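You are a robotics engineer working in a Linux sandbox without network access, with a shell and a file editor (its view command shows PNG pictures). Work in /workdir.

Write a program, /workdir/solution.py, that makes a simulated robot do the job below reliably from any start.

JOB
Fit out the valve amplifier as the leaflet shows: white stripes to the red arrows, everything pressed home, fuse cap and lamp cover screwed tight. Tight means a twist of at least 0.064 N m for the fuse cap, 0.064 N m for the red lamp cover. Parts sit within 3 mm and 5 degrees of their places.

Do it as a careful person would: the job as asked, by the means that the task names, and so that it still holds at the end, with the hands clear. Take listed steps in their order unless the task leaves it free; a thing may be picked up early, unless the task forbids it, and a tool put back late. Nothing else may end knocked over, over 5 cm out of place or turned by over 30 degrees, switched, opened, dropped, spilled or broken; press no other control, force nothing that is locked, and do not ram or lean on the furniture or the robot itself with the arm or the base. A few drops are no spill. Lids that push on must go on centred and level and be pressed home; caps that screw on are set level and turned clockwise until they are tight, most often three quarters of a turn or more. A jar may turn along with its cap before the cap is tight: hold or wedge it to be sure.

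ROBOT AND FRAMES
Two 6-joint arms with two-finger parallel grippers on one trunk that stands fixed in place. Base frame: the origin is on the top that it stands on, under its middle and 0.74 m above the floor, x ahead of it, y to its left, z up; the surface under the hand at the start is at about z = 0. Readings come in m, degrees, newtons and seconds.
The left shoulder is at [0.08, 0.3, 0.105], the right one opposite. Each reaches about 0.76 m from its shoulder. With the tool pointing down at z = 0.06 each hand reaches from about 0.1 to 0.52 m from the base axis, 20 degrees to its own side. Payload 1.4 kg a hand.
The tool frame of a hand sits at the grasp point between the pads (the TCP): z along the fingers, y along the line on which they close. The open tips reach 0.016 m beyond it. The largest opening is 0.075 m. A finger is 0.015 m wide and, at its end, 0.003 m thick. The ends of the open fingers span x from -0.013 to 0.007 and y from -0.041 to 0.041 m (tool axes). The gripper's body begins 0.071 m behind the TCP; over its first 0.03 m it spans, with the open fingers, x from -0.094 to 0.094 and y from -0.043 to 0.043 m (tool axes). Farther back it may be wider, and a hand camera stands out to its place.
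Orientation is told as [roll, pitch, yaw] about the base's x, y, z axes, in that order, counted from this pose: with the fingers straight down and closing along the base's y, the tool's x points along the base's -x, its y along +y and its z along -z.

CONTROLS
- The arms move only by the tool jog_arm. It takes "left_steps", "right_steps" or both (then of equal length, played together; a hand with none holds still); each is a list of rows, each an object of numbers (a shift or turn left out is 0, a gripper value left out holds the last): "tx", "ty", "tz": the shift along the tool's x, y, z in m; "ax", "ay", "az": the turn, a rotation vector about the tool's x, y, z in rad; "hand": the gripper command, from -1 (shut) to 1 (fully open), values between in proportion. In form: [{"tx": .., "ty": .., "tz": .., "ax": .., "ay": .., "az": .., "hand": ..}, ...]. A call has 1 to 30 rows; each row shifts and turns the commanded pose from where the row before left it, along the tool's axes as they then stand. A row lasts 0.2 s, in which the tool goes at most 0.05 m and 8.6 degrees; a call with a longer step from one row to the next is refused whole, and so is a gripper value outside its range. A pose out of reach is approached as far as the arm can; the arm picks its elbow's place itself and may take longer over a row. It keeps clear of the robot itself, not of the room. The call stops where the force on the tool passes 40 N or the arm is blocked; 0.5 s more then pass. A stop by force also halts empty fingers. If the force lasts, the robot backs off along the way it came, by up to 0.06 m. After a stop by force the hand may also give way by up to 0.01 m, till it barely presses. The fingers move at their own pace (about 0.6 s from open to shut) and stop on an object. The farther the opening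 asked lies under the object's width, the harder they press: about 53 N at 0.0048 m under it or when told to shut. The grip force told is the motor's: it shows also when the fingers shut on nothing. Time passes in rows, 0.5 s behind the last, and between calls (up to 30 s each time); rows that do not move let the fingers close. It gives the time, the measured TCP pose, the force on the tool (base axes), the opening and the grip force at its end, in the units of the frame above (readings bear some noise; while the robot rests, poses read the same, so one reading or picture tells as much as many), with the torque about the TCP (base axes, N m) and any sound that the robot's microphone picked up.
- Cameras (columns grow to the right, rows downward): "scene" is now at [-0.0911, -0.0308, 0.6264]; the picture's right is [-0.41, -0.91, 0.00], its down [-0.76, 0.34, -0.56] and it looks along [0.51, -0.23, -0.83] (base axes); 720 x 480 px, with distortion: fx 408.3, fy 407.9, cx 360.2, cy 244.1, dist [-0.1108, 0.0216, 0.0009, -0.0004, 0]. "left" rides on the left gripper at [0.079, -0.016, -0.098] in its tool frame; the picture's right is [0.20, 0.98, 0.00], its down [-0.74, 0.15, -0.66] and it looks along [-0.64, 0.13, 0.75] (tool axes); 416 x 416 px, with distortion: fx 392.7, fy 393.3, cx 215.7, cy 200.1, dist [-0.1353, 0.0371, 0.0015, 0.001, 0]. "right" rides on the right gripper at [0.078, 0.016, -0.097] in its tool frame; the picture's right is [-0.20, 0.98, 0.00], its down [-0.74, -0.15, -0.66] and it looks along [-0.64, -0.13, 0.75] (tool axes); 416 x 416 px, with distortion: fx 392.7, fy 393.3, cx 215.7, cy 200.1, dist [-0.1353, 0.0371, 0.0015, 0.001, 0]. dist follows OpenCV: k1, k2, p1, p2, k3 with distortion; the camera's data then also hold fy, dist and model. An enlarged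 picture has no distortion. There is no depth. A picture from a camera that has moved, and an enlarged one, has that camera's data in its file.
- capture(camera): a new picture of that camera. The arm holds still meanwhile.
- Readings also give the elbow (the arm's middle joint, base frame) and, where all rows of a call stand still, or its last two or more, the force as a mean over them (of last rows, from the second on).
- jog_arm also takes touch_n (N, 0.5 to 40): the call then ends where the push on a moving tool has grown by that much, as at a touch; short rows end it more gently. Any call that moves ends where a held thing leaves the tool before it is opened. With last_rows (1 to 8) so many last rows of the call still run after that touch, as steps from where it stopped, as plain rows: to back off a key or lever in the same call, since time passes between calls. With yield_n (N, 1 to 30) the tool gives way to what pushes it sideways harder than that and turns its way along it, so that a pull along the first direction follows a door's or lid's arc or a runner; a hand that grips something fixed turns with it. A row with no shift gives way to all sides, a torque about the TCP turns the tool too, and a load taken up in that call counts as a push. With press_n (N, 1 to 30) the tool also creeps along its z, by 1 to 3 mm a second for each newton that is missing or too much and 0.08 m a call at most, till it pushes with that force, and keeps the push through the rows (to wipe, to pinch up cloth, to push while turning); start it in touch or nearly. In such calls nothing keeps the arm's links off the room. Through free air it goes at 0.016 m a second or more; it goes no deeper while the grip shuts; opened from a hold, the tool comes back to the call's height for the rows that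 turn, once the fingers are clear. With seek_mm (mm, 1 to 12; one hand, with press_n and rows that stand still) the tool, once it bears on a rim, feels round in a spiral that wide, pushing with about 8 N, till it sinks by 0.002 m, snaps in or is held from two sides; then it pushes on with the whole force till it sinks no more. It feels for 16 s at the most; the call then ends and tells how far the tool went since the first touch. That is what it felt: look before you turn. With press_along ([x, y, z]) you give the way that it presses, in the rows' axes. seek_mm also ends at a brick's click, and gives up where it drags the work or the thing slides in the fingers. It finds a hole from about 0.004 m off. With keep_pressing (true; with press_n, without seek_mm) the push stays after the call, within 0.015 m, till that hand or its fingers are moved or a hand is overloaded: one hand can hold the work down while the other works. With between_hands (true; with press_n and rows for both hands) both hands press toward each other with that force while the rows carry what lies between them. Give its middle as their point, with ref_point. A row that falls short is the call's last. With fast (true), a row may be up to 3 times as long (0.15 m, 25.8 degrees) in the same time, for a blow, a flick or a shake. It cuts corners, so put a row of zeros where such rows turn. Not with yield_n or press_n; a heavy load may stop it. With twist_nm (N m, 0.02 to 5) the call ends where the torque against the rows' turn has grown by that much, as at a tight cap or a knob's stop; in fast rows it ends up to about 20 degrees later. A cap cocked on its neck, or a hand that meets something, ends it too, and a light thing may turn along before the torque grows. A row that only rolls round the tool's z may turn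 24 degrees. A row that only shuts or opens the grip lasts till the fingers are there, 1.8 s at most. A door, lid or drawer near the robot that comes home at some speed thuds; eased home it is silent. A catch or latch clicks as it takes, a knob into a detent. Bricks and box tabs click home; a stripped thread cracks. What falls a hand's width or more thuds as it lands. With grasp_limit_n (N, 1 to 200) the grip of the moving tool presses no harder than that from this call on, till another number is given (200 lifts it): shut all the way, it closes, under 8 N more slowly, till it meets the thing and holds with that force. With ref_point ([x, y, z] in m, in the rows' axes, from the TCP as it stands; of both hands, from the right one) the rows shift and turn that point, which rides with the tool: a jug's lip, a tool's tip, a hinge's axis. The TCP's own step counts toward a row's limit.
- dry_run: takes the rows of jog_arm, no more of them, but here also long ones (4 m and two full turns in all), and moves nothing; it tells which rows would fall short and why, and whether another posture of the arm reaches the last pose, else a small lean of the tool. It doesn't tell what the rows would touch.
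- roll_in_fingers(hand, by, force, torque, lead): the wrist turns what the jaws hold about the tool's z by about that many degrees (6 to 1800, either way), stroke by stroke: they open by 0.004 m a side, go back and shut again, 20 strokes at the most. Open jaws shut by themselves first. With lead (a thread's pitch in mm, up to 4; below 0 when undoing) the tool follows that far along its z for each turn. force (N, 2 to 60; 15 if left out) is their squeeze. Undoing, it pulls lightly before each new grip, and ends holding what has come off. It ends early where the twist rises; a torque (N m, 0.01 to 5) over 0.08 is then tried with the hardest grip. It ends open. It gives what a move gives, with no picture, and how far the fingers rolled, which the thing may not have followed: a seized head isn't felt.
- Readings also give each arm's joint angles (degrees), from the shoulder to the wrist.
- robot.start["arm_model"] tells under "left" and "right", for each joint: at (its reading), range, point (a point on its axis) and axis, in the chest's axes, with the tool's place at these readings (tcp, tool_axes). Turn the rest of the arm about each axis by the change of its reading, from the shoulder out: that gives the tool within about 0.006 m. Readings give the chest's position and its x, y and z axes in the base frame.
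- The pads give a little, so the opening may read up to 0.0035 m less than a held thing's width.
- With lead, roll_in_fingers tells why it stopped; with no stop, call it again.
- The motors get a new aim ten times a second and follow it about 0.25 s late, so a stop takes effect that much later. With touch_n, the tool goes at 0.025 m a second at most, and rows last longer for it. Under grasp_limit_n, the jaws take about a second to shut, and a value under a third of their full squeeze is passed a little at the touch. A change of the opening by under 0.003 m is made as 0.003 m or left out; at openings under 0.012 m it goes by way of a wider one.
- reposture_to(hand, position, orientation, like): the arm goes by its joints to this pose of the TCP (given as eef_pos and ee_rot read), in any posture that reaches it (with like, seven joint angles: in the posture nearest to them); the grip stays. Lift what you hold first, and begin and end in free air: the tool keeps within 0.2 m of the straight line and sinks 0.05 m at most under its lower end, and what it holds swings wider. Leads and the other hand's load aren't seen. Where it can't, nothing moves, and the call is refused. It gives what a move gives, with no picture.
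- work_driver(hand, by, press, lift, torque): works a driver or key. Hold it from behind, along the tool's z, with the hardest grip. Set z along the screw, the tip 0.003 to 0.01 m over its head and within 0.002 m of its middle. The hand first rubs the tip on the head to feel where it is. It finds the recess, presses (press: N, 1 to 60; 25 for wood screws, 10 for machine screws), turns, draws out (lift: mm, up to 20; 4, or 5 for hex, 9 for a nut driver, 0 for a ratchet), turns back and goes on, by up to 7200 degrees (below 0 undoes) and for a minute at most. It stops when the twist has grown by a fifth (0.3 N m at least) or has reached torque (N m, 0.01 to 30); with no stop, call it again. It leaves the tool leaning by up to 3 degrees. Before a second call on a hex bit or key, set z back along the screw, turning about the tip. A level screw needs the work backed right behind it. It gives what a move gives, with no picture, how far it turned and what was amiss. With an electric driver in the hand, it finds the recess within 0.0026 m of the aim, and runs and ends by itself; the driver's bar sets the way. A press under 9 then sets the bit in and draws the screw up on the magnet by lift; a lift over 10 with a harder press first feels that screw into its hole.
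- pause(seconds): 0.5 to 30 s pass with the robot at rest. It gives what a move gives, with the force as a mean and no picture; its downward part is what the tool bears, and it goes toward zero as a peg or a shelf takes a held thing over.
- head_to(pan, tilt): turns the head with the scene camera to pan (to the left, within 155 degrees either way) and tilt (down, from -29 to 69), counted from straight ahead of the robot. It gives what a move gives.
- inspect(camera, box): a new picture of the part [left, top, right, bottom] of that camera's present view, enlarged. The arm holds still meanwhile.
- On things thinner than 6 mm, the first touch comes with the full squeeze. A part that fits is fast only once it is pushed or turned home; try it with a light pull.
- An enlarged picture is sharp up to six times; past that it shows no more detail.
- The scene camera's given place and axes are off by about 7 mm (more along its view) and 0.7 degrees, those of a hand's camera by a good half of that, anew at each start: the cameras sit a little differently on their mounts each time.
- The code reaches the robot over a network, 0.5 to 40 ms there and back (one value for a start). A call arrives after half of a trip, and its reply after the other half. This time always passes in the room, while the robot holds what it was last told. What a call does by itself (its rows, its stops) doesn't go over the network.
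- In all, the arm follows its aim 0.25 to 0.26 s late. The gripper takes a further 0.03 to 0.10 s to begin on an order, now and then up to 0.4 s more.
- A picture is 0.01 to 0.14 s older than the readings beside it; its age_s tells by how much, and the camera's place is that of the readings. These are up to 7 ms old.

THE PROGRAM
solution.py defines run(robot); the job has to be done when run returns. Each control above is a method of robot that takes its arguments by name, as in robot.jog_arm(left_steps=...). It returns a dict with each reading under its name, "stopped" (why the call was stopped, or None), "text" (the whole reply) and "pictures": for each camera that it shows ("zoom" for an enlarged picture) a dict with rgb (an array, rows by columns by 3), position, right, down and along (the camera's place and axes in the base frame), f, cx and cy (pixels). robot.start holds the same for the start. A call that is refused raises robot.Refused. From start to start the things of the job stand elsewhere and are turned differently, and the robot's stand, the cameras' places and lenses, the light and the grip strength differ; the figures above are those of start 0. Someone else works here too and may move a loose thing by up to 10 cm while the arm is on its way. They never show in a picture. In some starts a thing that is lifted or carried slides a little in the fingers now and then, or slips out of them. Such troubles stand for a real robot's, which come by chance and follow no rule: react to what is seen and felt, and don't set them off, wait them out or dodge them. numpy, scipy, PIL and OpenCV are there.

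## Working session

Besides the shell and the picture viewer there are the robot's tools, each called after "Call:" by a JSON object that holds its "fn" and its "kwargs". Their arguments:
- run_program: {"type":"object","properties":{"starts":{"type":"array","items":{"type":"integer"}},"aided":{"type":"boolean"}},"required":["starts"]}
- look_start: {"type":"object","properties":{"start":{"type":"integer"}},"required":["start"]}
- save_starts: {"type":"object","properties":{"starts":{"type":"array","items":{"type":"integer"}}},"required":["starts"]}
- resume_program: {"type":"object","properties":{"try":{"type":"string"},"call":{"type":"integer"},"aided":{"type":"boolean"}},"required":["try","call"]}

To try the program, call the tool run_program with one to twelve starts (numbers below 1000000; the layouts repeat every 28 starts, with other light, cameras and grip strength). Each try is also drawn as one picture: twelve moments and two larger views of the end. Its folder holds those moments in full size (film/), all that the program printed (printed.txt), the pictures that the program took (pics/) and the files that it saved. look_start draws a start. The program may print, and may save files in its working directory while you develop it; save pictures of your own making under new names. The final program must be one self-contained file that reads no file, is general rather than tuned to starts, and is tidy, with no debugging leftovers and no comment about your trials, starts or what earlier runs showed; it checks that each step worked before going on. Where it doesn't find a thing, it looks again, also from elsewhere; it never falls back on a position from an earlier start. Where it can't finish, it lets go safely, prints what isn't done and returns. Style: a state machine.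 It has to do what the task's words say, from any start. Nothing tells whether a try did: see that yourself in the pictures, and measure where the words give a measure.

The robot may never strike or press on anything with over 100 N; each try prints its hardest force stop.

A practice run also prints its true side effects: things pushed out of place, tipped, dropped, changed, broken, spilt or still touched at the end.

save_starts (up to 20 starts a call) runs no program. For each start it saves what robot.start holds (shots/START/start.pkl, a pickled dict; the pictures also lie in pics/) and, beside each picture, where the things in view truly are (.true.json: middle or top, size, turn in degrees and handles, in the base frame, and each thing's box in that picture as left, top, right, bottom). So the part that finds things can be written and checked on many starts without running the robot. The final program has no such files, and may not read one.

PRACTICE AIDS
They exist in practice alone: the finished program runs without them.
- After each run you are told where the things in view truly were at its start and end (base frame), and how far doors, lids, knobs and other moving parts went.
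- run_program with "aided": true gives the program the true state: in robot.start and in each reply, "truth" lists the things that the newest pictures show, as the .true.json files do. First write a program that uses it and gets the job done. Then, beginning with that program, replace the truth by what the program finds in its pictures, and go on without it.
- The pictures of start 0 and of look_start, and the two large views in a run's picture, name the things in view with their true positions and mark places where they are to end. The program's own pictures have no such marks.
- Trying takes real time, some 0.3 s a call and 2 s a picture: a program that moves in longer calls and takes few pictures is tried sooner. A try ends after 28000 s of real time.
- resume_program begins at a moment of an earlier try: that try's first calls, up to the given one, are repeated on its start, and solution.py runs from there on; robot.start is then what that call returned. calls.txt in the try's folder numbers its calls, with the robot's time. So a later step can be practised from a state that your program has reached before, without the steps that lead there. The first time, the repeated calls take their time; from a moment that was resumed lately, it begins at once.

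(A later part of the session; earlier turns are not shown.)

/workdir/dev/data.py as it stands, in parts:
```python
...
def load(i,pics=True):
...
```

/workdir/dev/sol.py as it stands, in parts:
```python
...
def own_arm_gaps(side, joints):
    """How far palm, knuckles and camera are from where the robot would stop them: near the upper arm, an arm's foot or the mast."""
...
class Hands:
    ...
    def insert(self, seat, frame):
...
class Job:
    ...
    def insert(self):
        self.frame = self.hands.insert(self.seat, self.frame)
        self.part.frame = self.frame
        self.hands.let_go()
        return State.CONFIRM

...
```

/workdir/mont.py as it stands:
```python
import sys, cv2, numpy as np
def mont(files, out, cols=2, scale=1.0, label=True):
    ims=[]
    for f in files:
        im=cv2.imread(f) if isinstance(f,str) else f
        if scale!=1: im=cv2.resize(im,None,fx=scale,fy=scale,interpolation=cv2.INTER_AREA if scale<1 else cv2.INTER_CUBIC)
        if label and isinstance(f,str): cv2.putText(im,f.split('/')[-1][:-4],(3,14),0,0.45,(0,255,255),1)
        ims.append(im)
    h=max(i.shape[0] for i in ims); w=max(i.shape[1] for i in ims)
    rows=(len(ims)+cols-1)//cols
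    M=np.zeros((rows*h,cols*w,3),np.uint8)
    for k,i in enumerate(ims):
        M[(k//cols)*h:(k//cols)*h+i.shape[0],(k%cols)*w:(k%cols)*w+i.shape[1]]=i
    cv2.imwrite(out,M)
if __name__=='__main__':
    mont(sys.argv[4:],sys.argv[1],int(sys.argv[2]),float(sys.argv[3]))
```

```bash
cd /workdir; ls runs/024_start4; tail -5 runs/024_start4/printed.txt; cut -c1-190 runs/024_start21/log.txt | grep -v "rack n" | sed -n 1,150p
```

```text
calls.txt
film
film.png
log.txt
m
pics
printed.txt
solution.py
fasten: the right arm did not get through its move: stopped in row 18 (right hand): the held thing left the tool; the commanded pose is now the measured one
fasten: the right arm did not get through its move: stopped in row 18 (right hand): the held thing left the tool; the commanded pose is now the measured one
fasten: the fuse cap does not get tight
Not done: step 7, a fuse cap.
Not done: step 7, a red lamp cover.
  42 prepare cpu 2.8 
  50 survey cpu 27.7 [('red lamp cover', 1), ('cream knob', 1), ('valve shield', 1)] unseen 778
  79 search cpu 2.7 [('red lamp cover', 1), ('cream knob', 1)] unseen 690
  84 search cpu 0.6 [('red lamp cover', 1), ('cream knob', 1)] unseen 624
  87 search cpu 0.6 [('red lamp cover', 1), ('cream knob', 1)] unseen 570
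  89 search cpu 0.6 [('red lamp cover', 1), ('cream knob', 1)] unseen 532
  91 search cpu 1.7 [('cream knob', 1)] unseen 521
  94 search cpu 0.6 [('cream knob', 1)] unseen 485
 100 search cpu 0.7 [('cream knob', 1)] unseen 439
 104 search cpu 0.5 [('cream knob', 1)] unseen 415
 110 search cpu 0.6 [('cream knob', 1)] unseen 395
 114 search cpu 1.0 [('cream knob', 1)] unseen 379
 116 search cpu 0.7 [('cream knob', 1)] unseen 311
 122 search cpu 0.6 [('cream knob', 1)] unseen 307
 127 search cpu 0.7 [('cream knob', 1)] unseen 235
 132 search cpu 0.7 [('cream knob', 1)] unseen 215
 138 search cpu 0.6 [('cream knob', 1)] unseen 202
 141 search cpu 0.8 [('cream knob', 1)] unseen 183
 141 search cpu 0.2 [('cream knob', 1)] unseen 139
 141 choose cpu 1.1 === cream knob at [-123.3 -413.7    9.3] stands 1 may_seat 1 cost 1.3 right
 148    check #1 q 0.70 moved [-0.  -0.1 -0.4] stripe 0 or 1 err [-5.8 -1.6 -0. ] tyaw -156/180 ttilt 0
 151    check #2 q 0.75 moved [2.4 1.4 1. ] stripe 0 or 1 err [-3.4 -0.2  1. ] tyaw -156/180 ttilt 0
 151    level 1.5 -> [-0.   0.1 -0.2]
 151 approach cpu 1.3 
 155    take w 20.1 miss [ 0.5 -0.2  0.8] F [ 0.1 -0.7  0.4] g 55.3
 156    inhand #3 q 0.85 reg 0 stripe 0 d [-0.1  0.8  0.4] [ 0.4 -0.8 -0. ] foot [-129.9 -398.    29.3] err [-4.2  1.2  1.8] tyaw -157/180 ttilt 0
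 156 grasp cpu 0.4 
 161 carry cpu 0.7 -> SEAT [-63.5 150.   59. ] toolz [ -2.5  15.5 -98.8]
 161    inhand #4 q 0.72 reg 17 stripe 0 d [0.8 0.3 0.2] [ 0.1 -0.2 -0. ] foot [-61.  149.7  82.4] err [ 0.5  0.7 -1.1] tyaw -83/-107 ttilt 1
 161    holder [-63.5 150.6  55.5] d [0.1 0.6 0. ]
 167    push 4.0 foot [-63.7 151.5  59.8] F [1.1 0.2 4.3]
 168    slide [-0.2  1.   0. ] -> True foot [-63.2 151.4  60.1] aim [-63.5 150.6  59. ]
 169    push 9 foot [-63.9 151.4  59.3] F [-0.1 -0.3  8.5]
 171    ! jog_arm heard: snap
 171    push 18 foot [-64.2 150.9  57.2] F [ 0.6  1.4 16.1]
 174 insert cpu 0.4 
 174    CONFIRM #5 cream knob q 0.88 d [-0.5  0.2 -0.7] tilt 0.4 err [ 0.1  0.6 -0.5] tyaw -84/-107 ttilt 0 
 174 confirm cpu 0.2 
 174 choose cpu 0.8 === cream knob at [-186.9 -290.5    8.2] stands 1 may_seat 1 cost 1.3 right
 179    check #6 q 0.71 moved [-12.9  -1.    1. ] stripe 0 or 1 err [-6.2  0.3  0.2] tyaw 120/-180 ttilt 0
 182    check #7 q 0.78 moved [ 1.9 -0.2 -0.1] stripe 0 or 1 err [-4.3  0.2  0.1] tyaw 120/-180 ttilt 0
 182    level 0.6 -> [-0.  0. -0.]
 182 approach cpu 1.3 
 186    take w 19.8 miss [0.8 1.3 0.8] F [ 0.6 -0.4  0.6] g 55.3
 187    inhand #8 q 0.89 reg 0 stripe 0 d [-0.2 -0.5  0.6] [ 0.  -1.1 -0. ] foot [-199.5 -285.3   33.6] err [-3.7  0.8  0.1] tyaw 119/180 ttilt 1
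 187 grasp cpu 0.3 
 191 carry cpu 0.3 -> SEAT [-63.5  98.   59. ] toolz [  7.5 -12.1 -99. ]
 191    inhand #9 q 0.90 reg 37 stripe 0 d [ 0.7 -0.1 -0.3] [-0.4  0.2 -0. ] foot [-65.2 100.1  82.5] err [ 0.2 -1.  -1. ] tyaw 98/163 ttilt 1
 191    holder [-63.7  97.5  55.5] d [-0.2 -0.5  0. ]
 197    push 4.0 foot [-64.9  97.9  59.4] F [3.  2.7 3.1]
 197    slide [ 0.5 -0.9  0. ] -> True foot [-64.5  98.1  59.5] aim [-63.7  97.5  59. ]
 199    push 9 foot [-64.8  97.8  58.6] F [0.4 1.2 8.2]
 200    ! jog_arm heard: snap
 200    push 18 foot [-65.3  97.7  56.7] F [-0.6 -1.2 17. ]
 203 insert cpu 0.5 
 203    CONFIRM #10 cream knob q 0.84 d [ 0.4 -0.1 -0.6] tilt 0.6 err [-0.2 -0.5 -0.5] tyaw 97/163 ttilt 0 
 203 confirm cpu 0.3 
 203 choose cpu 0.4 === cream knob at [ 113.2 -338.8   15.7] stands 1 may_seat 1 cost 1.8 right
 207    check #11 q 0.86 moved [-0.2 -0.1 -0.4] stripe 0 or 1 err [-3.6 -0.9 -1.7] tyaw 67/-180 ttilt 0
 210    check #12 q 0.82 moved [-0.7  1.   0.1] stripe 0 or 1 err [-4.2  0.1 -1.6] tyaw 67/-180 ttilt 0
 210    level -1.1 -> [ 0.1 -0.   0.2]
 210 approach cpu 1.2 
 213    take w 18.9 miss [-0.7 -0.2  1.5] F [ 0.3 -1.2  0.7] g 54.8
 214    inhand #13 q 0.84 reg 0 stripe 0 d [-0.3  0.3  0.1] [-0.4  0.3 -0. ] foot [ 111.  -336.7   36.2] err [-4.4 -0.7 -1.3] tyaw 67/-180 ttilt 1
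 214 grasp cpu 0.3 
 219 carry cpu 0.5 -> SEAT [-63.5  46.   59. ] toolz [   0.7    0.9 -100. ]
 219    inhand #14 q 0.84 reg 52 stripe 0 d [ 0.1  0.2 -0.5] [-0.2 -0.   0. ] foot [-60.9  47.2  79.3] err [ 0.6  0.2 -1.2] tyaw -130/-17 ttilt 1
 219    holder [-63.6  46.4  55.5] d [-0.1  0.4  0. ]
 225    push 4.0 foot [-64.1  46.2  58.8] F [0.9 1.7 4.3]
 226    slide [ 0.9  0.5 -0. ] -> True foot [-64.3  46.4  59. ] aim [-63.6  46.4  59. ]
 227    push 9 foot [-63.9  46.5  58.4] F [-1.3  0.5  7.9]
 229    ! jog_arm heard: snap
 229    push 18 foot [-64.1  46.4  56.8] F [-0.7 -0.1 14.9]
 232 insert cpu 0.5 
 232    CONFIRM #15 cream knob q 0.81 d [ 0.4 -0.1 -0.5] tilt 0.7 err [-0.1  0.4 -0.5] tyaw -131/-17 ttilt 0 
 232 confirm cpu 0.3 
 232 choose cpu 0.0 
 243 survey cpu 4.5 [] unseen 835
 243 search cpu 0.0 [] unseen 835
 243 choose cpu 2.3 === cream knob at [  46.4 -207.5    8.8] stands 0 may_seat 1 cost 9.6 right
 252    check #16 q 0.32 moved [0. 0. 0.] stripe 0 or 0 err [ 4.   5.4 -1.2] tyaw 11/177 ttilt 100
 252    GIVE UP cream knob [  46.4 -207.5    8.8]
 252 TROUBLE in approach : no cream knob shows where it was expected
 252 recover cpu 0.0 
 256 search cpu 0.7 [('cream knob', 1)] unseen 765
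 259 search cpu 0.5 [('cream knob', 1)] unseen 700
 261 search cpu 0.6 [('cream knob', 1)] unseen 621
 263 search cpu 1.1 [('cream knob', 1)] unseen 591
 266 search cpu 1.0 [('cream knob', 1)] unseen 556
 272 search cpu 0.6 [('cream knob', 1)] unseen 502
 278 search cpu 0.7 [('cream knob', 1)] unseen 459
 280 search cpu 0.4 [('cream knob', 1)] unseen 447
 286 search cpu 0.6 [('cream knob', 1)] unseen 432
 292 search cpu 0.5 [('cream knob', 1)] unseen 412
 298 search cpu 0.6 [('cream knob', 1)] unseen 343
 301 search cpu 0.7 [('cream knob', 1)] unseen 309
 306 search cpu 0.8 [('cream knob', 1)] unseen 269
 309 search cpu 1.2 [('cream knob', 1)] unseen 252
 312 search cpu 0.6 [('cream knob', 1)] unseen 240
 315 search cpu 0.6 [('cream knob', 1)] unseen 219
 315 search cpu 0.1 [('cream knob', 1)] unseen 194
 315 choose cpu 0.0 
 327 survey cpu 3.0 [('cream knob', 1)] unseen 843
 332    GIVE UP cream knob [  52.9 -209.4    8.6]
 332 search cpu 1.2 [] unseen 785
 332 search cpu 0.0 [] unseen 785
 332 choose cpu 1.7 === cream knob at [  40.1 -214.5   15.1] stands 0 may_seat 1 cost 9.1 right
 337    check #17 q 0.79 moved [ 0.1  2.6 -0.2] stripe 0 or 1 err [-2.3  1.2  4.8] tyaw 11/91 ttilt 100
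 340    check #18 q 0.73 moved [-1.3 -0.7 -3.7] stripe 0 or 1 err [-3.6  0.6  1.1] tyaw 11/92 ttilt 100
 340    level -3.6 -> [0.1 0.1 0.3]
 340 approach cpu 3.5 
 346    take w 20.1 miss [ 1.  -0.3  2.3] F [-1.4  0.7  0. ] g 55.3
 347    inhand #19 q 0.76 reg 0 stripe 0 d [ 0.1 -1.5  0.6] [-2.2  2.  -0. ] foot [  40.1 -230.    41.5] err [-4.1  0.5  0.2] tyaw 14/94 ttilt 98
 347 grasp cpu 0.2 
 353 carry cpu 0.9 -> lay [-209.9  160.5   12.1] toolz [-14.9 -20.7 -96.7]
 353    inhand #20 q 0.78 reg 0 stripe 0 d [0.4 0.  0.2] [-0.1  0.  -0. ] foot [-208.3  158.5   34.9] err [-1.8  2.3  2.2] tyaw 165/-121 ttilt 102
 357 set_down cpu 0.2 
 357 choose cpu 2.1 === cream knob at [-213.8  153.2   10.3] stands 0 may_seat 1 cost 8.9 right
 361    check #21 q 0.68 moved [ 4.3 -1.5  1.1] stripe 0 or 1 err [-1.1  1.9  1.6] tyaw 162/-122 ttilt 96
 365    check #22 q 0.60 moved [ 0.2  0.5 -0.3] stripe 0 or 1 err [-0.7  2.3  1.2] tyaw 162/-120 ttilt 96
 365    level 0.9 -> [ 0.   0.  -0.1]
 365 approach cpu 4.5 
 370    take w 19.8 miss [1.1 0.3 2.4] F [-0.3 -3.   0. ] g 54.6
 371    inhand #23 q 0.81 reg 0 stripe 0 d [-0.4  0.2  1.3] [-5.4 -0.9  0. ] foot [-203.2  164.6   42.7] err [-0.9  1.2  1.9] tyaw 161/-121 ttilt 96
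 371 grasp cpu 0.2 
 374 carry cpu 0.1 -> lay [-158.4  -37.    12.1] toolz [  0.7 -14.  -99. ]
 374    inhand #24 q 0.81 reg 5 stripe 0 d [ 0.1 -0.   0.2] [-0.  -0.2  0. ] foot [-157.8  -37.3   34.9] err [-1.1  0.5  0.2] tyaw -155/-91 ttilt 102
 378 set_down cpu 0.2 
 378 choose cpu 2.2 === cream knob at [-158.1  -45.3   10.3] stands 0 may_seat 1 cost 8.9 right
 382    check #25 q 0.67 moved [-0.8 -0.7  0.4] stripe 0 or 1 err [-1.6  0.   1. ] tyaw -166/-91 ttilt 96
 386    check #26 q 0.63 moved [-0.1  0.7 -0.3] stripe 0 or 1 err [-1.6  0.7  0.6] tyaw -166/-90 ttilt 96
 386    level 0.3 -> [ 0.  0. -0.]
 386 approach cpu 4.5 
 391    take w 19.8 miss [0.7 0.1 0.2] F [0.7 0.  1.2] g 55.1
 392    inhand #27 q 0.80 reg 0 stripe 0 d [ 0.  -0.   1.3] [-4.2  1.6 -0.1] foot [-158.8  -31.8   44.1] err [-1.8  0.8  1.2] tyaw -165/-88 ttilt 96
 392 grasp cpu 0.2 
 398 carry cpu 0.6 -> lay [-175.  -329.2   12.1] toolz [  0.3  14.8 -98.9]
 398    inhand #28 q 0.82 reg 0 stripe 0 d [-0.2 -0.3 -0.2] [0.1 0.2 0. ] foot [-176.5 -330.3   33.6] err [-5.2  2.2  0.8] tyaw 26/90 ttilt 102
 402 set_down cpu 0.2 
 402 choose cpu 1.0 === cream knob at [-175.3 -320.9   10.3] stands 0 may_seat 1 cost 8.9 right
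 405    check #29 q 0.74 moved [-0.3 -2.   0.7] stripe 0 or 1 err [-4.9  1.3  1.4] tyaw 13/89 ttilt 96
 407    check #30 q 0.71 moved [ 0.7 -0.9 -0.3] stripe 0 or 1 err [-4.2  0.5  1.2] tyaw 13/89 ttilt 96
 407    level 0.9 -> [-0. -0. -0.]
 407 approach cpu 2.3 
 411    take w 19.8 miss [ 1.3 -1.   0.7] F [-0.6 -0.2 -0.3] g 55.4
 412    inhand #31 q 0.80 reg 0 stripe 0 d [-0.1  0.2  0.8] [-1.5  0.7 -0. ] foot [-175.9 -333.9   45.4] err [-4.5  1.6  1.3] tyaw 14/90 ttilt 96
 412 grasp cpu 0.2 
 414 carry cpu 0.1 -> lay [-182.4 -325.3   12.1] toolz [   1.7    0.9 -100. ]
 414    inhand #32 q 0.85 reg 0 stripe 0 d [ 0.1  0.2 -0.8] [-0.2  0.1 -0. ] foot [-181.1 -326.4   34.4] err [-4.5  1.2  1.7] tyaw -37/31 ttilt 100
 418 set_down cpu 0.2 
```

```bash
cd /workdir; cat dev/rec.py; cat > /tmp/w/t1.py <<'E'
import sys,pickle,glob; sys.path.insert(0,'/workdir/dev')
from sol import *
np.set_printoptions(precision=3,suppress=True)
for n in (1,6,8,16,28,29,32):
    d=pickle.load(open('/workdir/runs/024_start21/m/%03d.pkl'%n,'rb'))
    print(n,d['chassis'][:2,3],[(k,f[:3,3],round(f[2,2],2),round(q,2)) for k,f,q,_ in d['parts'] if 'bulb' in k or 'knob' in k and not _])
E
python /tmp/w/t1.py; python - <<'E'
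import json,glob
for i in range(28):
    seen={}
    for f in glob.glob('/workdir/shots/%d/pics/*.true.json'%i):
        T=json.load(open(f)); T=T if isinstance(T,list) else T.get('things',T)
        for t in T:
            if t['name'] in('cream knob','pilot bulb','fuse cap','white fuse','red lamp cover') and 'centre' in t: seen[tuple(t['centre'])]=(t['name'],t.get('tilt'))
    print(i,[v for v in seen.values() if v[1] and v[1]>10])
E
```

```text
from data import *
KIND={k.name:k for k in KINDS+[FUSE_POST,LAMP_POST]}
def recs(pattern,tags=None,kinds=None):
    out=[]
    for f in sorted(glob.glob('/workdir/runs/'+pattern+'/m/*.pkl')):
        d=pickle.load(open(f,'rb'))
        if (tags and d['tag'] not in tags) or (kinds and not any(k in d['kind'] for k in kinds)): continue
        d['p']=thaw(d['pic']); d['name']=f.split('/')[3].replace('start','')+'#'+f[-7:-4]; out.append(d)
    return out
def bench_for(d):
    B=Bench(d['chassis']); B.rack,B.tray,B.leaflet=d['rack'],d['tray'],d['leaflet']; B.parts=[Part(KIND[n],f,quality=q,fitted=x) for n,f,q,x in d['parts']]; return B
def sight_for(d,B=None):
    B=B or bench_for(d); return Sight(d['p'],d['gains'],Screens(bodies_for(d,B,d['p'].camera)+[s.corners() for p in B.parts if p.sure for s in p.solids()]))
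def unroll(p,frame,zr,half,res=.00008):
    """picture resampled on the plane through the axis that faces the camera"""
    F=along_axis(frame[:3,2],frame[:3,3],p.frame[:3,3]-frame[:3,3])
    z,y=np.meshgrid(np.arange(*zr,res),np.arange(-half,half,res))
    return np.ascontiguousarray(sample(p.rgb,p.project(apply(F,np.stack([0*y,y,z],-1))))[...,::-1])
def overlay(d,kind,frame,s,size=460,text=''):
    p=d['p']; loc,_=CONTOURS[kind].edges(apply(inverse(frame),p.frame[:3,3]),max(kind.radius/MM/14,.4)); P=apply(frame,loc); ok=s.sees(P); px=p.project(P[ok] if ok.any() else P)
    c=(px.min(0)+px.max(0))/2; k=size/(np.ptp(px,axis=0).max()*1.15+10); M=np.array([[k,0,size/2-k*c[0]],[0,k,size/2-k*c[1]]])
    im=cv2.warpAffine(p.rgb[...,::-1].copy(),M,(size,size),flags=cv2.INTER_CUBIC); im=(255*(im/255)**.75).astype(np.uint8)
    for x in (px-c)*k+size/2: cv2.circle(im,tuple(np.round(x*16).astype(int)),12,(0,255,0),-1,cv2.LINE_AA,4)
    cv2.putText(im,d['name']+' '+text,(3,14),0,.45,(0,255,255)); return im
def shape_of(d):
    k=KIND[d['kind']]; return FUSE_IN_STAND if k is FUSE and abs(d['frame'][2,3]-TRAY_TOP)<.003 and d['tag']!='hand' else k
1 [ 0.334 -0.184] [('cream knob', array([ 0.438, -0.526,  0.007]), np.float64(1.0), 0.78), ('cream knob', array([ 0.139, -0.469, -0.   ]), np.float64(1.0), 0.71), ('pilot bulb', array([ 0.139, -0.422, -0.001]), np.float64(1.0), 0.86)]
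6 [ 0.334 -0.184] [('cream knob', array([ 0.438, -0.526,  0.007]), np.float64(1.0), 0.78), ('pilot bulb', array([ 0.139, -0.422, -0.001]), np.float64(1.0), 0.86)]
8 [ 0.334 -0.184] [('cream knob', array([ 0.438, -0.526,  0.007]), np.float64(1.0), 0.78), ('pilot bulb', array([ 0.131, -0.422, -0.   ]), np.float64(1.0), 0.86)]
16 [ 0.334 -0.184] [('pilot bulb', array([ 0.131, -0.422, -0.   ]), np.float64(1.0), 0.86)]
28 [ 0.334 -0.184] [('pilot bulb', array([ 0.138, -0.428,  0.001]), np.float64(1.0), 0.86)]
29 [ 0.334 -0.184] [('pilot bulb', array([ 0.138, -0.428,  0.001]), np.float64(1.0), 0.86)]
32 [ 0.334 -0.184] [('pilot bulb', array([ 0.138, -0.428,  0.001]), np.float64(1.0), 0.86)]
0 []
1 [('red lamp cover', 94)]
2 [('red lamp cover', 94)]
3 []
4 [('red lamp cover', 72)]
5 [('red lamp cover', 95)]
6 []
7 [('red lamp cover', 95)]
8 [('red lamp cover', 95)]
9 [('red lamp cover', 95)]
10 [('red lamp cover', 95)]
11 [('red lamp cover', 95)]
12 [('red lamp cover', 95)]
13 [('red lamp cover', 95)]
14 [('red lamp cover', 93)]
15 [('red lamp cover', 95)]
16 []
17 [('red lamp cover', 95)]
18 [('red lamp cover', 94), ('cream knob', 96)]
19 [('red lamp cover', 95)]
20 [('red lamp cover', 95)]
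21 [('red lamp cover', 95)]
22 [('red lamp cover', 95)]
23 [('red lamp cover', 95)]
24 [('red lamp cover', 95)]
25 []
26 [('red lamp cover', 95)]
27 [('red lamp cover', 95)]
```

View /workdir/runs/024_start21/film.png

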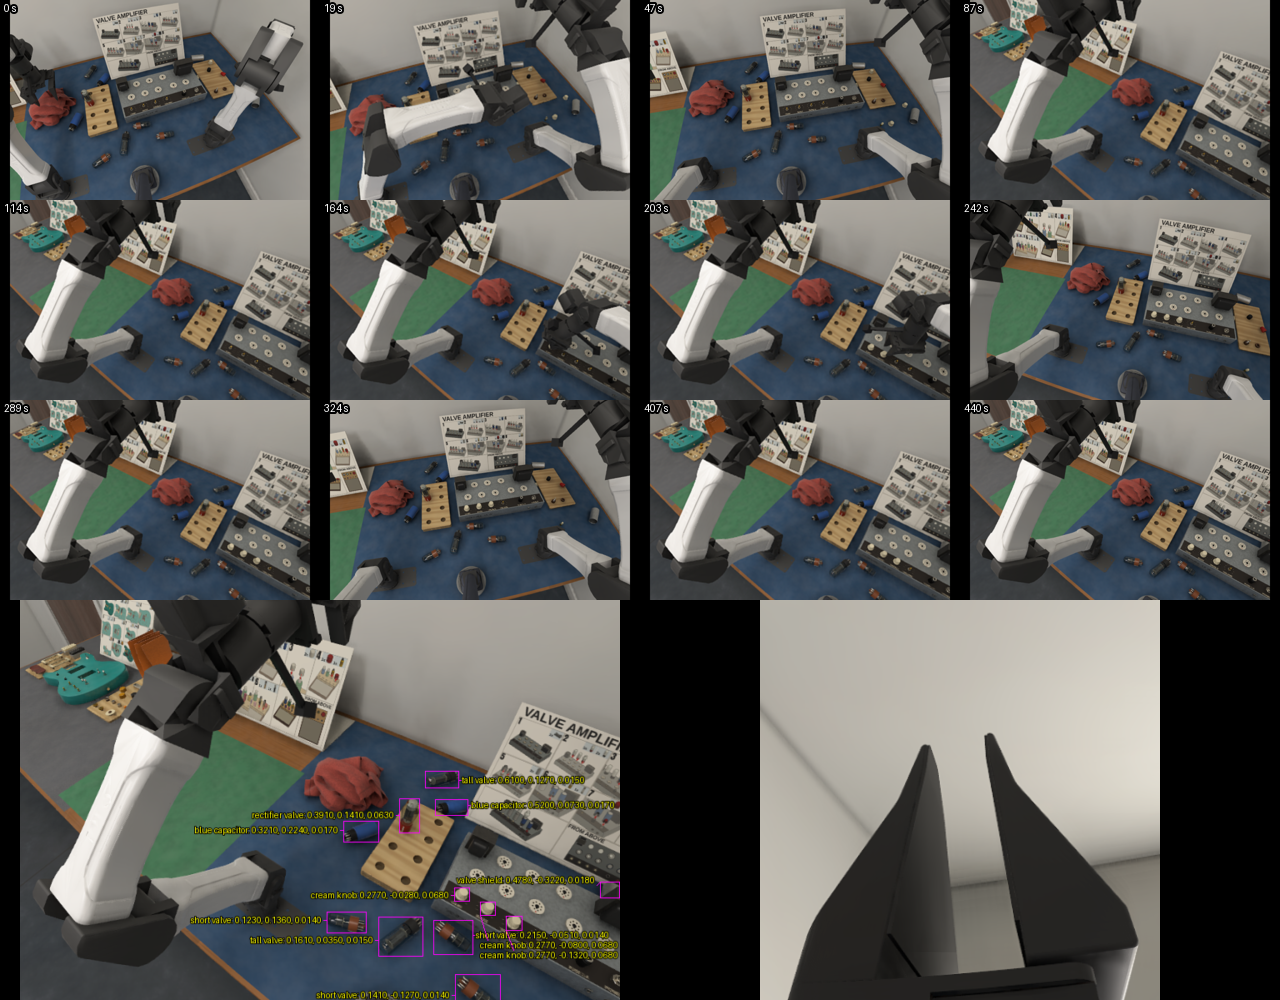

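```bash
cd /workdir; cut -c1-190 runs/024_start21/log.txt | grep -v "rack n" | sed -n '151,$p'; ls runs/024_start21/film; rm -f /tmp/a.png; python mont.py /tmp/a.png 4 0.55 runs/024_start21/m/0{06,07,28,29,30,31,32,33}.jpg
```

```text
 418 choose cpu 0.7 === pilot bulb at [-188.9 -248.8   13.7] stands 1 may_seat 0 cost 2.0 right
 422    check #33 q 0.85 moved [-4.9  7.8 -0.2] stripe 0 or 1 err [-3.4  2.4  0.5] tyaw -33/180 ttilt 0
 426    check #34 q 0.69 moved [-0.5 -2.1  0.2] stripe 0 or 1 err [-3.9  1.   0.6] tyaw -33/180 ttilt 0
 426    level 0.6 -> [ 0. -0. -0.]
 426 approach cpu 0.8 
 429    take w 7.7 miss [0.3 0.2 0.1] F [ 1.6 -3.2  3.3] g 55.4
 430    inhand #35 q 0.80 reg 0 stripe 0 d [-0.   0.9 -0.3] [ 1.2 -1.4 -0. ] foot [-192.5 -246.3   34.4] err [-4.5  1.3  0.4] tyaw -33/180 ttilt 2
 430 grasp cpu 0.2 
 433 carry cpu 0.1 -> stand [-148.9 -370.2    0. ] toolz [-13.5   6.3 -98.9]
 433    inhand #36 q 0.85 reg 0 stripe 0 d [0.3 0.1 0.2] [ 0.3 -0.2 -0. ] foot [-150.7 -370.5   23.5] err [-5.3  0.8  0.5] tyaw 27/-121 ttilt 1
 437 set_down cpu 0.2 
 437 choose cpu 0.0 
 440 finish cpu 0.0 
 440 END real 996 cpu 106
00_0s.png
01_19s.png
02_47s.png
03_87s.png
04_114s.png
05_164s.png
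06_203s.png
07_242s.png
08_289s.png
09_324s.png
10_407s.png
11_440s.png
```

View /tmp/a.png

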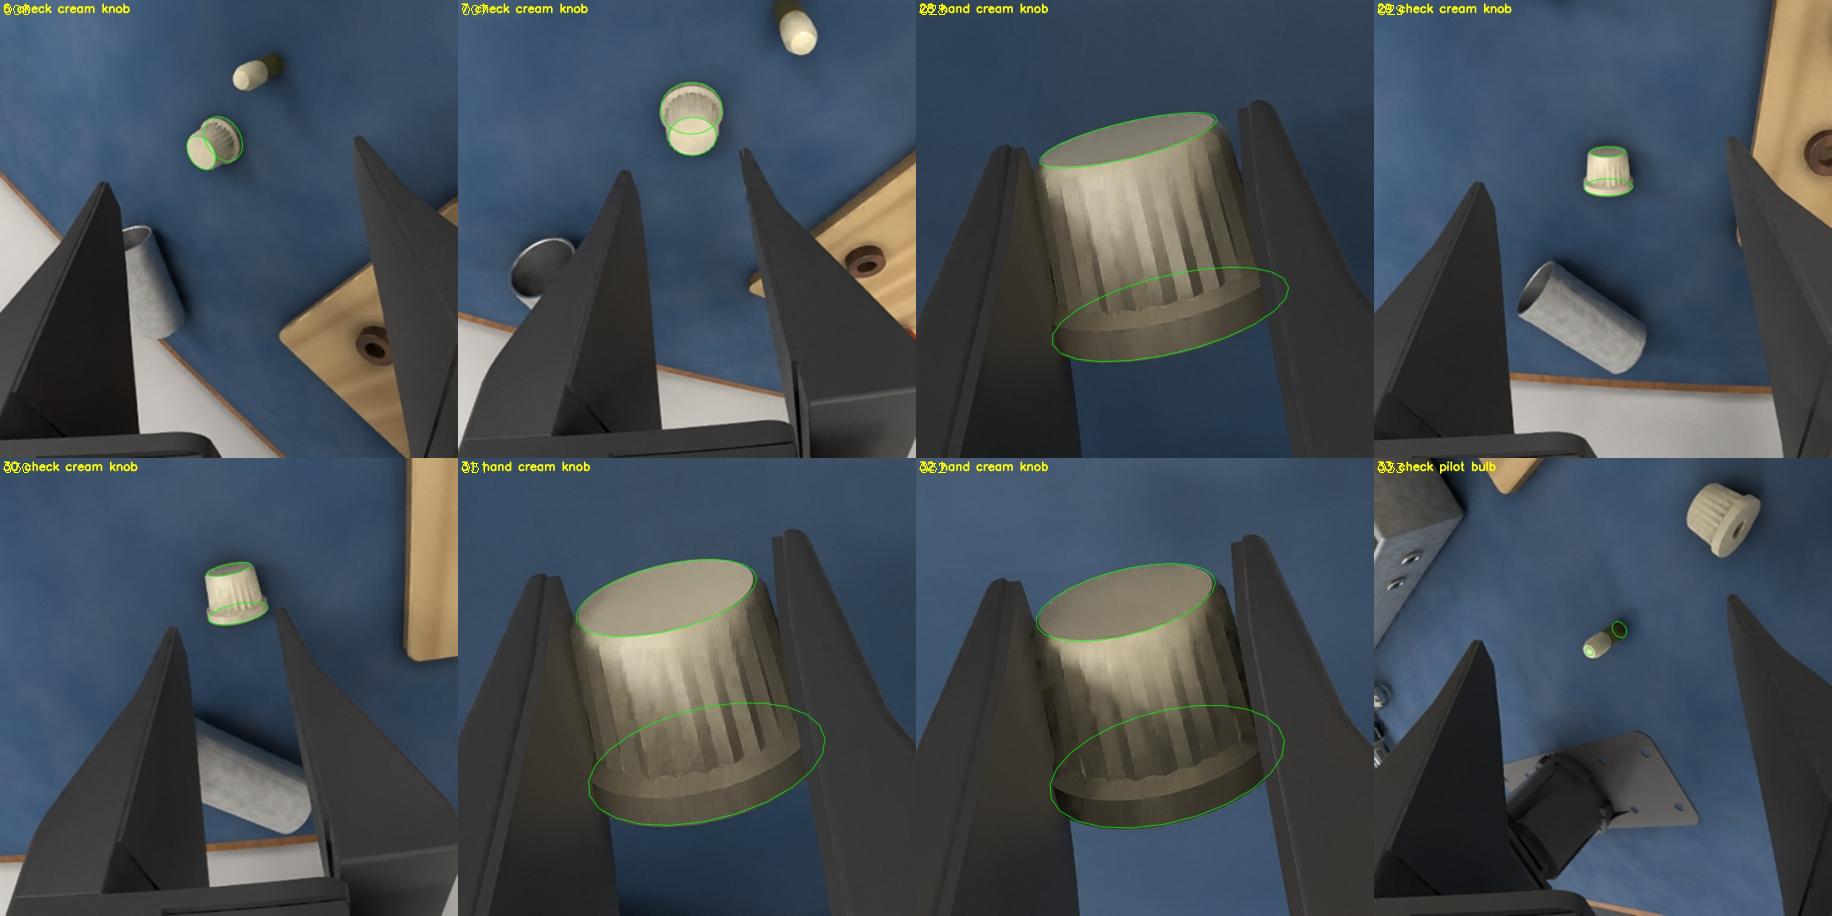

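```bash
cd /workdir; ls start0/pics pics | head -20; python - <<'E'
import json,glob
T=json.load(open('/workdir/shots/0/pics/000_scene.true.json')); print(type(T), json.dumps(T)[:1500])
E
cat dev/symb.py; cat src/40_space.py | sed -n 60,175p
```

```text
pics:

start0/pics:
000_left.json
000_left.png
000_right.json
000_right.png
000_scene.json
000_scene.png
<class 'dict'> {"time_s": 0.0, "things": [{"name": "white fuse", "centre": [0.283, -0.529, 0.024], "size": [0.006, 0.006, 0.032], "yaw": -86.0, "tilt": 0, "foot_top_z": [0.008, 0.04], "box": [505, 181, 511, 190]}, {"name": "pilot bulb", "centre": [0.181, -0.356, 0.013], "size": [0.009, 0.009, 0.026], "yaw": -17.0, "tilt": 0, "foot_top_z": [0.0, 0.026], "box": [457, 252, 464, 263]}, {"name": "tall valve", "centre": [0.213, -0.066, 0.015], "size": [0.032, 0.032, 0.1], "yaw": 26.0, "tilt": 90, "foot_top_z": [-0.004, 0.035], "box": [277, 276, 327, 325]}, {"name": "tall valve", "centre": [0.15, 0.044, 0.015], "size": [0.032, 0.032, 0.1], "yaw": -47.0, "tilt": 90, "foot_top_z": [-0.004, 0.035], "box": [219, 343, 279, 381]}, {"name": "rectifier valve", "centre": [0.391, 0.041, 0.063], "size": [0.039, 0.039, 0.112], "yaw": -90.0, "tilt": 0, "foot_top_z": [0.008, 0.119], "box": [190, 201, 222, 246]}, {"name": "blue capacitor", "centre": [0.541, 0.01, 0.017], "size": [0.034, 0.034, 0.082], "yaw": -58.0, "tilt": 90, "foot_top_z": [-0.003, 0.037], "box": [199, 169, 234, 197]}, {"name": "blue capacitor", "centre": [0.465, -0.098, 0.016], "size": [0.034, 0.034, 0.082], "yaw": -145.0, "tilt": 90, "foot_top_z": [-0.004, 0.037], "box": [259, 179, 276, 207]}, {"name": "short valve", "centre": [0.126, -0.209, 0.014], "size": [0.029, 0.029, 0.076], "yaw": -171.0, "tilt": 91, "foot_top_z": [-0.004, 0.032], "box": [381, 297, 422, 331]}, {"name":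 "short valve", "centre": [0.487, -0.154, 0.014], "size": [0.029, 0.
from data import *
KIND={k.name:k for k in KINDS}; LAY=pickle.load(open('/workdir/dev/layouts.pkl','rb'))
def bench_of(i):
    d=LAY[i]; B=Bench(d['chassis']); B.rack,B.tray,B.leaflet=d['rack'],d['tray'],d['leaflet']; B.parts=[Part(KIND[n],resting_frame(f[:3,3],f[:3,2]),stripe_seen=True) for n,f in d['parts']]
    return B,Calibration(pickle.load(open(f'/workdir/shots/{i}/start.pkl','rb')))
def future(B,seats): return [s for seat in seats if not seat.done for s in Part(seat.kind,seat.frame(B.chassis)).solids()]
PO={s:PARK for s in SIDES}
def leg(B,C,p,seat,seats,may):
    pl=Plan(C,B,p,[seat],future(B,seats)); pk=pl.pick(may,PO)
    if not pk or pk.cost>HOPELESS: return ('NOPICK' if not pk else 'NOPLAN(seat %.1f)'%pl.to_seat.min())+str(apply(inverse(B.chassis),p.middle)[:2]*100),None
    grip=inverse(pk.tool)@p.frame; ch=next(pl.puts(pk.side,pk.opening,grip,may),None)
    if not ch: return 'NOPUT',None
    where,p.frame=ch; T=inverse(grip); lean=np.arctan2(-(spun(-heading(T[:3,1])-np.pi/2)@T)[0,2],-T[2,2])/DEG
    return '%s%s%.0f%s '%('!'*int(pk.cost>7),pk.side[0],lean,'S' if isinstance(where,Seat) else 'h' if isinstance(where,Hole) else 's' if p.stands else 'l'),where
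def exposed(B,C,p,seats):
    step=min(s.step for s in seats if s.kind is p.kind)
    before=[x for s in seats if not s.done and s.step<=step and not(s.kind is p.kind and sum(q.kind is p.kind and not q.done for q in seats)==1) for x in Part(s.kind,s.frame(B.chassis)).solids()]
    if gaps(before,p.middle+[[0,0,.05]],.09,floor=False)>.05: return False
    return Reaches(C,B.obstacles([p])+before,p,[rest_of(p)[0]],grasps_of(p.kind),.3).cost.min(initial=9)>1.1
if __name__=='__main__':
  for i in map(int,sys.argv[1:]):
    B,C=bench_of(i); seats=leaflet_seats(); t0=time.time(); o=[]; legs=0
    for p in B.parts:
        if exposed(B,C,p,seats):
            t,w=leg(B,C,p,[s for s in seats if s.kind is p.kind][0],seats,False); legs+=1; o.append('*'+p.kind.name[:4]+':'+t.strip())
    for seat in seats:
        parts=[p for p in B.parts if p.kind is seat.kind and not p.fitted]
        if not parts: o.append('-'); continue
        picks=[Plan(C,B,p,[seat],future(B,seats)).pick(True,PO) for p in parts]
        k=min(range(len(parts)),key=lambda k:picks[k].cost if picks[k] else 99); p=parts[k]; txt=seat.kind.name.split()[0][:4]+seat.kind.name.split()[1][:2]+':'
        for n in range(6):
            t,where=leg(B,C,p,seat,seats,True); txt+=t; legs+=1
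            if not isinstance(where,Rest): break
        else: txt+='LOOP'
        p.frame=seat.frame(B.chassis); p.fitted=seat.done=True; o.append(txt.strip())
    print(i,'legs',legs,'%.0fs'%(time.time()-t0),'|'.join(o),flush=True)

def finger_back(z):
    """How far the finger's slanted edge reaches along the tool's x."""
    return np.interp(z, (-0.058, -0.04, TIP_Z), (-0.095, -0.058, -0.007))


def finger_thickness(z):
    return np.interp(z, (-0.058, -0.02, TIP_Z), (0.028, 0.012, 0.003))


def hand_spheres(side, opening):
    """Spheres (x, y, z, radius) that fill the hand, in the tool's frame."""
    spheres = []
    for z in (0.0145, 0.008, 0.0, -0.01, -0.022, -0.036, -0.052):
        thickness = finger_thickness(z)
        radius = min(thickness / 2, 0.006)
        for x in np.linspace(FINGER_EDGE_X - radius, finger_back(z) + radius, 2 if z > 0 else 3 if z > -0.03 else 4):
            for out in {radius, thickness - radius}:
                spheres += [(x, sign * (opening / 2 + out), z, radius) for sign in (-1, 1)]
    spheres += [(x, y, -0.076, 0.016) for x in (-0.084, -0.059, -0.034, -0.009) for y in (-0.031, 0, 0.031)]
    spheres += [(-0.044, 0, z, 0.032) for z in (-0.11, -0.145)] + [(-0.085, 0, -0.102, 0.018)]
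    spheres += [(x, -0.016 * SIDES[side] * (x + 0.02) / 0.1, -0.122, 0.01) for x in (0.0, 0.025, 0.05)]
    return np.array(spheres + [(0.085, -0.016 * SIDES[side], -0.109, 0.022)])


LINK_SPHERES = [np.array(spheres) for spheres in (
    [(0, 0, 0.18, 0.048), (0, 0, UPPER_ARM, 0.06)],
    [(0.03, 0, 0.05, 0.058)] + [(x, 0, 0.06, 0.042) for x in (0.09, 0.15, 0.2)],
    [(0, 0, 0, 0.045), (0.05, 0, -0.02, 0.04), (0.06, 0, -0.065, 0.045), (0, 0, -WRIST_DROP, 0.036)])]
KEEP_OFF = [(rod(start, end, 0), distances) for start, end, distances in (
    ((0.06, 0.3, 0), (0.06, 0.3, 0.105), (0.139, 0, 0.082)), ((0.06, 0.22, -0.02), (0.06, 0.38, -0.02), (0.142, 0, 0.087)),
    ((0.06, -0.3, 0), (0.06, -0.3, 0.105), (0.139, 0, 0.082)), ((0.06, -0.22, -0.02), (0.06, -0.38, -0.02), (0.142, 0.163, 0.087)),
    ((0, 0, -0.1), (0, 0, 0), (0.147, 0, 0)), ((0, 0, 0.15), (-0.1, 0, 0.57), (0, 0.095, 0)))]


def arm_spheres(side, joints, on_tool):
    """Centres and radii of the spheres of the arm's links and of those that ride on the tool."""
    frames = link_frames(side, np.reshape(joints, (-1, 6)))
    sets = LINK_SPHERES + [on_tool]
    centres = [apply(frame, spheres[..., :3]) for frame, spheres in zip(frames[:3] + frames[-1:], sets)]
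    return np.concatenate(centres, -2), np.concatenate([spheres[..., 3].ravel()[:spheres.shape[-2]] for spheres in sets])


def own_arm_gaps(side, joints):
    """How far palm, knuckles and camera are from where the robot would stop them: near the upper arm, an arm's foot or the mast."""
    upper, *_, tool = link_frames(side, np.reshape(joints, (-1, 6)))
    points = [(-0.035, 0, -0.055), (-0.01, 0, -0.08), (0.085, -0.016 * SIDES[side], -0.109)]
    least = rod((0, 0, 0), (0, 0, UPPER_ARM), 0).distance(apply(inverse(upper) @ tool, points)) - (0.11, 0, 0.062)
    points = apply(tool, points) * (1, SIDES[side], 1)
    for bar, keep_off in KEEP_OFF:
        least = np.minimum(least, bar.distance(points) - keep_off)
    return least.min(-1)


def arm_solids(side, joints):
    """The arm and its hand, without the fingers."""
    upper, fore, wrist, _, tool = link_frames(side, joints)
    lens = (0.085, -0.016 * SIDES[side], -0.109)
    return [rod(upper[:3, 3], fore[:3, 3], 0.045), rod(apply(fore, (-0.06, 0, 0.03)), apply(fore, (0.07, 0, 0.03)), 0.065),
            rod(apply(fore, (0, 0, 0.06)), wrist[:3, 3], 0.045), box(wrist, (-0.045, -0.045, -0.11), (0.105, 0.045, 0.045)),
            box(tool, (-0.1, -0.047, -0.095), (0.008, 0.047, -0.058)), cylinder(tool, 0.033, -0.17, -0.09, (-0.044, 0)),
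            rod(apply(tool, (-0.02, 0, -0.122)), apply(tool, lens), 0.009), box(tool @ pose(place=lens), [-0.02] * 3, [0.02] * 3)]


def idle_arm(side, joints):
    """The space that the other arm has to keep out of."""
    return [Solid(solid.frame, solid.half + 0.025, solid.is_round) for solid in arm_solids(side, joints)]


def finger_corners(tool, opening):
    """The corner points of each of the two fingers."""
    corners = np.array([(x, opening / 2 + out, z) for z in (TIP_Z, -0.04, -0.058)
                        for x, out in ((FINGER_EDGE_X, 0), (FINGER_EDGE_X, finger_thickness(z)), (finger_back(z), 0))])
    return [apply(tool, corners * (1, sign, 1)) for sign in (-1, 1)]


class Screens:
    """Convex bodies, given by their corners, that hide what is behind them."""

    def __init__(self, bodies):
        self.planes = [np.unique(ConvexHull(corners).equations.round(7), axis=0) for corners in bodies]
        self.middles = np.reshape([corners.mean(0) for corners in bodies], (-1, 3))
        self.radii = np.array([np.linalg.norm(corners - corners.mean(0), axis=1).max() for corners in bodies])

    def hide(self, eye, points):
        rays = np.reshape(points, (-1, 3)) - eye
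        hidden = np.zeros(len(rays), bool)
        if len(rays):
            way, distances = unit(rays.mean(0)), np.linalg.norm(self.middles - eye, axis=1)
            apart = np.arccos(np.clip(unit(self.middles - eye) @ way, -1, 1)) - np.arcsin(np.minimum(self.radii / distances, 1))
            for index in np.flatnonzero((apart < np.arccos(min((unit(rays) @ way).min(), 1))) | (distances < self.radii)):
                planes = self.planes[index]
                start, slope = planes[:, :3] @ eye + planes[:, 3], rays @ planes[:, :3].T
                if start.max() > 0 and not np.any((start > 0) & (start + slope.min(0) > 0)):
                    reach = -start / np.where(abs(slope) < 1e-12, 1e-12, slope)
                    hidden |= np.where(slope < 0, reach, 0).max(1) < np.where(slope >= 0, reach, 1).min(1).clip(max=0.995)
        return hidden.reshape(np.shape(points)[:-1])


def trunk_solids():
    solids = [cylinder(pose(), 0.056, -0.1, 0.03), rod((0, 0, 0), (-0.01, 0, 0.2), 0.035), rod((0, 0, 0.15), (-0.1, 0, 0.57), 0.035)]
    for root in (pose(place=arm_root(side) * (1, 1, 0)) for side in SIDES):
        solids += [cylinder(root, 0.047, 0, 0.14), box(root, (-0.039, -0.104, -0.1), (0.039, 0.104, 0.002))]
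    return solids


def sweep(start, end):
    """The size of a joint move, roughly in rows at the plain pace."""
    return np.max(abs(end - start) / (np.array([6, 6, 6.5, 8, 8, 8]) * DEG), axis=-1)


class Router:
    """Finds routes for one arm, with what rides on its tool, among solids."""

    ROOM = 0.022
```

```bash
cd /workdir; cat > /tmp/w/h1.py <<'E'
import sys,pickle,collections,re; sys.path.insert(0,'/workdir/dev')
from sol import *
np.set_printoptions(precision=3,suppress=True,linewidth=200)
D=pickle.load(open('/workdir/runs/024_start1/hard.pkl','rb')); print(len(D))
print(collections.Counter(re.sub(r'[-\d.]+','#',r)[:200] for *_,r,v in D).most_common(6))
G=collections.defaultdict(list)
for side,qs,P,r,v in D:
    G[side,P].append((own_arm_gaps(side,qs[-1:])[0],own_arm_gaps(side,qs).min(),'every row is in reach' in r,'body' in r))
for k,v in G.items():
    v=np.array(v); ok=v[:,2]>0
    print(k,len(v),'ok',ok.sum(),'gap of ok',np.percentile(v[ok,0],[0,10,50,100])*1000 if ok.any() else '', 'gap of body',np.percentile(v[v[:,3]>0,0],[0,50,90,100])*1000 if v[:,3].any() else '')
E
python /tmp/w/h1.py; sed -n 175,244p src/40_space.py
```

```text
851
[('every row is in reach', 322), ("right hand would fall short: row # (row #: the arm would meet the robot's body; short by # m and # degrees; no clear posture reaches the last pose from here; it does with the tool turned by [#, #, #] ", 299), ("right hand would fall short: row # (row #: the arm would meet the robot's body; short by # m and # degrees; no clear posture reaches the last pose from here)", 201), ("right hand would fall short: row #, # (row #: the arm would meet the robot's body; short by # m and # degrees; no clear posture reaches the last pose from here)", 14), ("right hand would fall short: row #, # (row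 #: the arm would meet the robot's body; short by # m and # degrees; no clear posture reaches the last pose from here; it does with the tool turned by [#, #, ", 13), ("right hand would fall short: row # (row #: the arm would meet the robot's body; short by # m and # degrees; another posture of the arm reaches the last pose)", 2)]
('right', (0.14, -0.32, 0.008)) 170 ok 79 gap of ok [-19.869 -12.793  -5.797   8.327] gap of body [-28.646 -17.704 -10.265  -1.067]
('right', (0.11, -0.38, 0)) 170 ok 34 gap of ok [-23.974 -18.074 -11.526  -5.829] gap of body [-42.458 -20.29  -12.674  -6.333]
('right', (0.13, -0.29, 0.008)) 170 ok 41 gap of ok [-27.328 -22.941 -14.247  -3.947] gap of body [-43.084 -25.568 -13.709  -8.514]
('right', (0.13, -0.35, 0.008)) 170 ok 31 gap of ok [-18.116 -11.665  -6.948   5.155] gap of body [-36.883 -14.329  -5.203   3.563]
('right', (0.15, -0.28, 0.008)) 170 ok 136 gap of ok [-22.219  -8.868   0.214  16.713] gap of body [-27.82  -13.882  -8.441  -3.859]
('left', (0.15, -0.28, 0.008)) 1 ok 1 gap of ok [6.552 6.552 6.552 6.552] gap of body 

    def __init__(self, side, solids, on_tool):
        self.side, self.solids, self.on_tool = side, solids, on_tool

    def gaps(self, joints):
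        own = np.minimum(wrist_room(joints), own_arm_gaps(self.side, joints))
        return np.minimum(gaps(self.solids, *arm_spheres(self.side, joints, self.on_tool)), own)

    def ways_out(self, joints):
        """Postures above this one and nearer to the shoulder."""
        tool = tool_pose(self.side, joints)
        inward = unit((arm_root(self.side) - tool[:3, 3]) * (1, 1, 0))
        shifts = [UP * up + inward * back for up, back in ((0.03, 0), (0.07, 0), (0.12, 0), (0.07, 0.04), (0.13, 0.06), (0.19, 0.1))]
        found = joints_for(self.side, np.array([shifted(tool, shift) for shift in shifts + [-0.06 * tool[:3, 2]]]))
        raised = [joints - np.array([0, bend, 0, 0, 0, 0]) * DEG for bend in (8, 18, 32)]
        folded = [np.r_[joints[0], np.array([-20, 100, 60, 90]) * DEG, joints[5]]]
        found = np.concatenate([found[~np.isnan(found).any(1)], raised, folded])
        return np.clip(found, JOINT_LOW, JOINT_HIGH)

    def route(self, start, goal):
        """Postures from the start to the goal, joined by free straight joint moves."""
        ends = np.array([start, goal])
        end_gaps, end_places = self.gaps(ends) - 0.0015, tool_pose(self.side, ends)[:, :3, 3]

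        def is_free(first, second):
            joints = np.linspace(first, second, 2 + int(4 * sweep(first, second)))
            away = np.linalg.norm(tool_pose(self.side, joints)[:, None, :3, 3] - end_places, axis=-1)
            return np.all(self.gaps(joints) >= np.minimum(self.ROOM, (end_gaps + 0.2 * np.maximum(away - 0.02, 0)).min(1)))

        if is_free(start, goal):
            return ends
        nodes = np.concatenate([ends, self.ways_out(start), self.ways_out(goal)])
        chance = np.random.default_rng(0)
        blocked = np.zeros((2, 2), bool)
        for _ in range(4):
            blocked = np.pad(blocked, (0, len(nodes) - len(blocked)))
            lengths, checked = sweep(nodes[:, None], nodes) + 1, set()
            for _ in range(120):
                length, before = dijkstra(np.where(blocked, 0, lengths), indices=0, return_predecessors=True)
                if np.isinf(length[1]):
                    break
                chain = [1]
                while chain[-1]:
                    chain.append(before[chain[-1]])
                for edge in zip(chain, chain[1:]):
                    if edge not in checked and not is_free(*nodes[list(edge)]):
                        blocked[edge] = blocked[edge[::-1]] = True
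                        break
                    checked.add(edge)
                else:
                    return nodes[chain[::-1]]
            more = np.clip(nodes[chance.integers(len(nodes), size=60)] + chance.normal(0, 14 * DEG, (60, 6)), JOINT_LOW, JOINT_HIGH)
            nodes = np.concatenate([nodes, more[np.argsort(-self.gaps(more), kind="stable")[:12]]])
        raise Trouble("no free route")

    def rows(self, route):
        """A posture for each row: quick in open space, slow near things, round corners and at both ends."""
        rows = []
        for first, second in zip(route, route[1:]):
            joints = np.linspace(first, second, 3 + int(4 * sweep(first, second)))
            tools = tool_pose(self.side, joints)
            steps = step_between(tools[:-1], tools[1:])
            pace = np.interp(minimum_filter1d(self.gaps(joints), 5)[1:], (0.005, 0.025, FAR), (0.45, 1.0, 2.0))
            times = np.maximum(np.linalg.norm(steps[:, :3], axis=1) / 0.047, np.linalg.norm(steps[:, 3:], axis=1) / (9 * DEG))
            done = np.cumsum(times) - times / 2
            pace = np.minimum(pace, np.sqrt(0.25 + 1.2 * np.minimum(done, times.sum() - done)))
            clock = np.r_[0, np.cumsum(np.maximum(times / pace, 1e-6))]
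            ticks = np.linspace(0, clock[-1], 1 + int(np.ceil(clock[-1])))[1:]
            rows += list(first + np.interp(ticks, clock, np.linspace(0, 1, len(clock)))[:, None] * (second - first))
        return np.array(rows)
```

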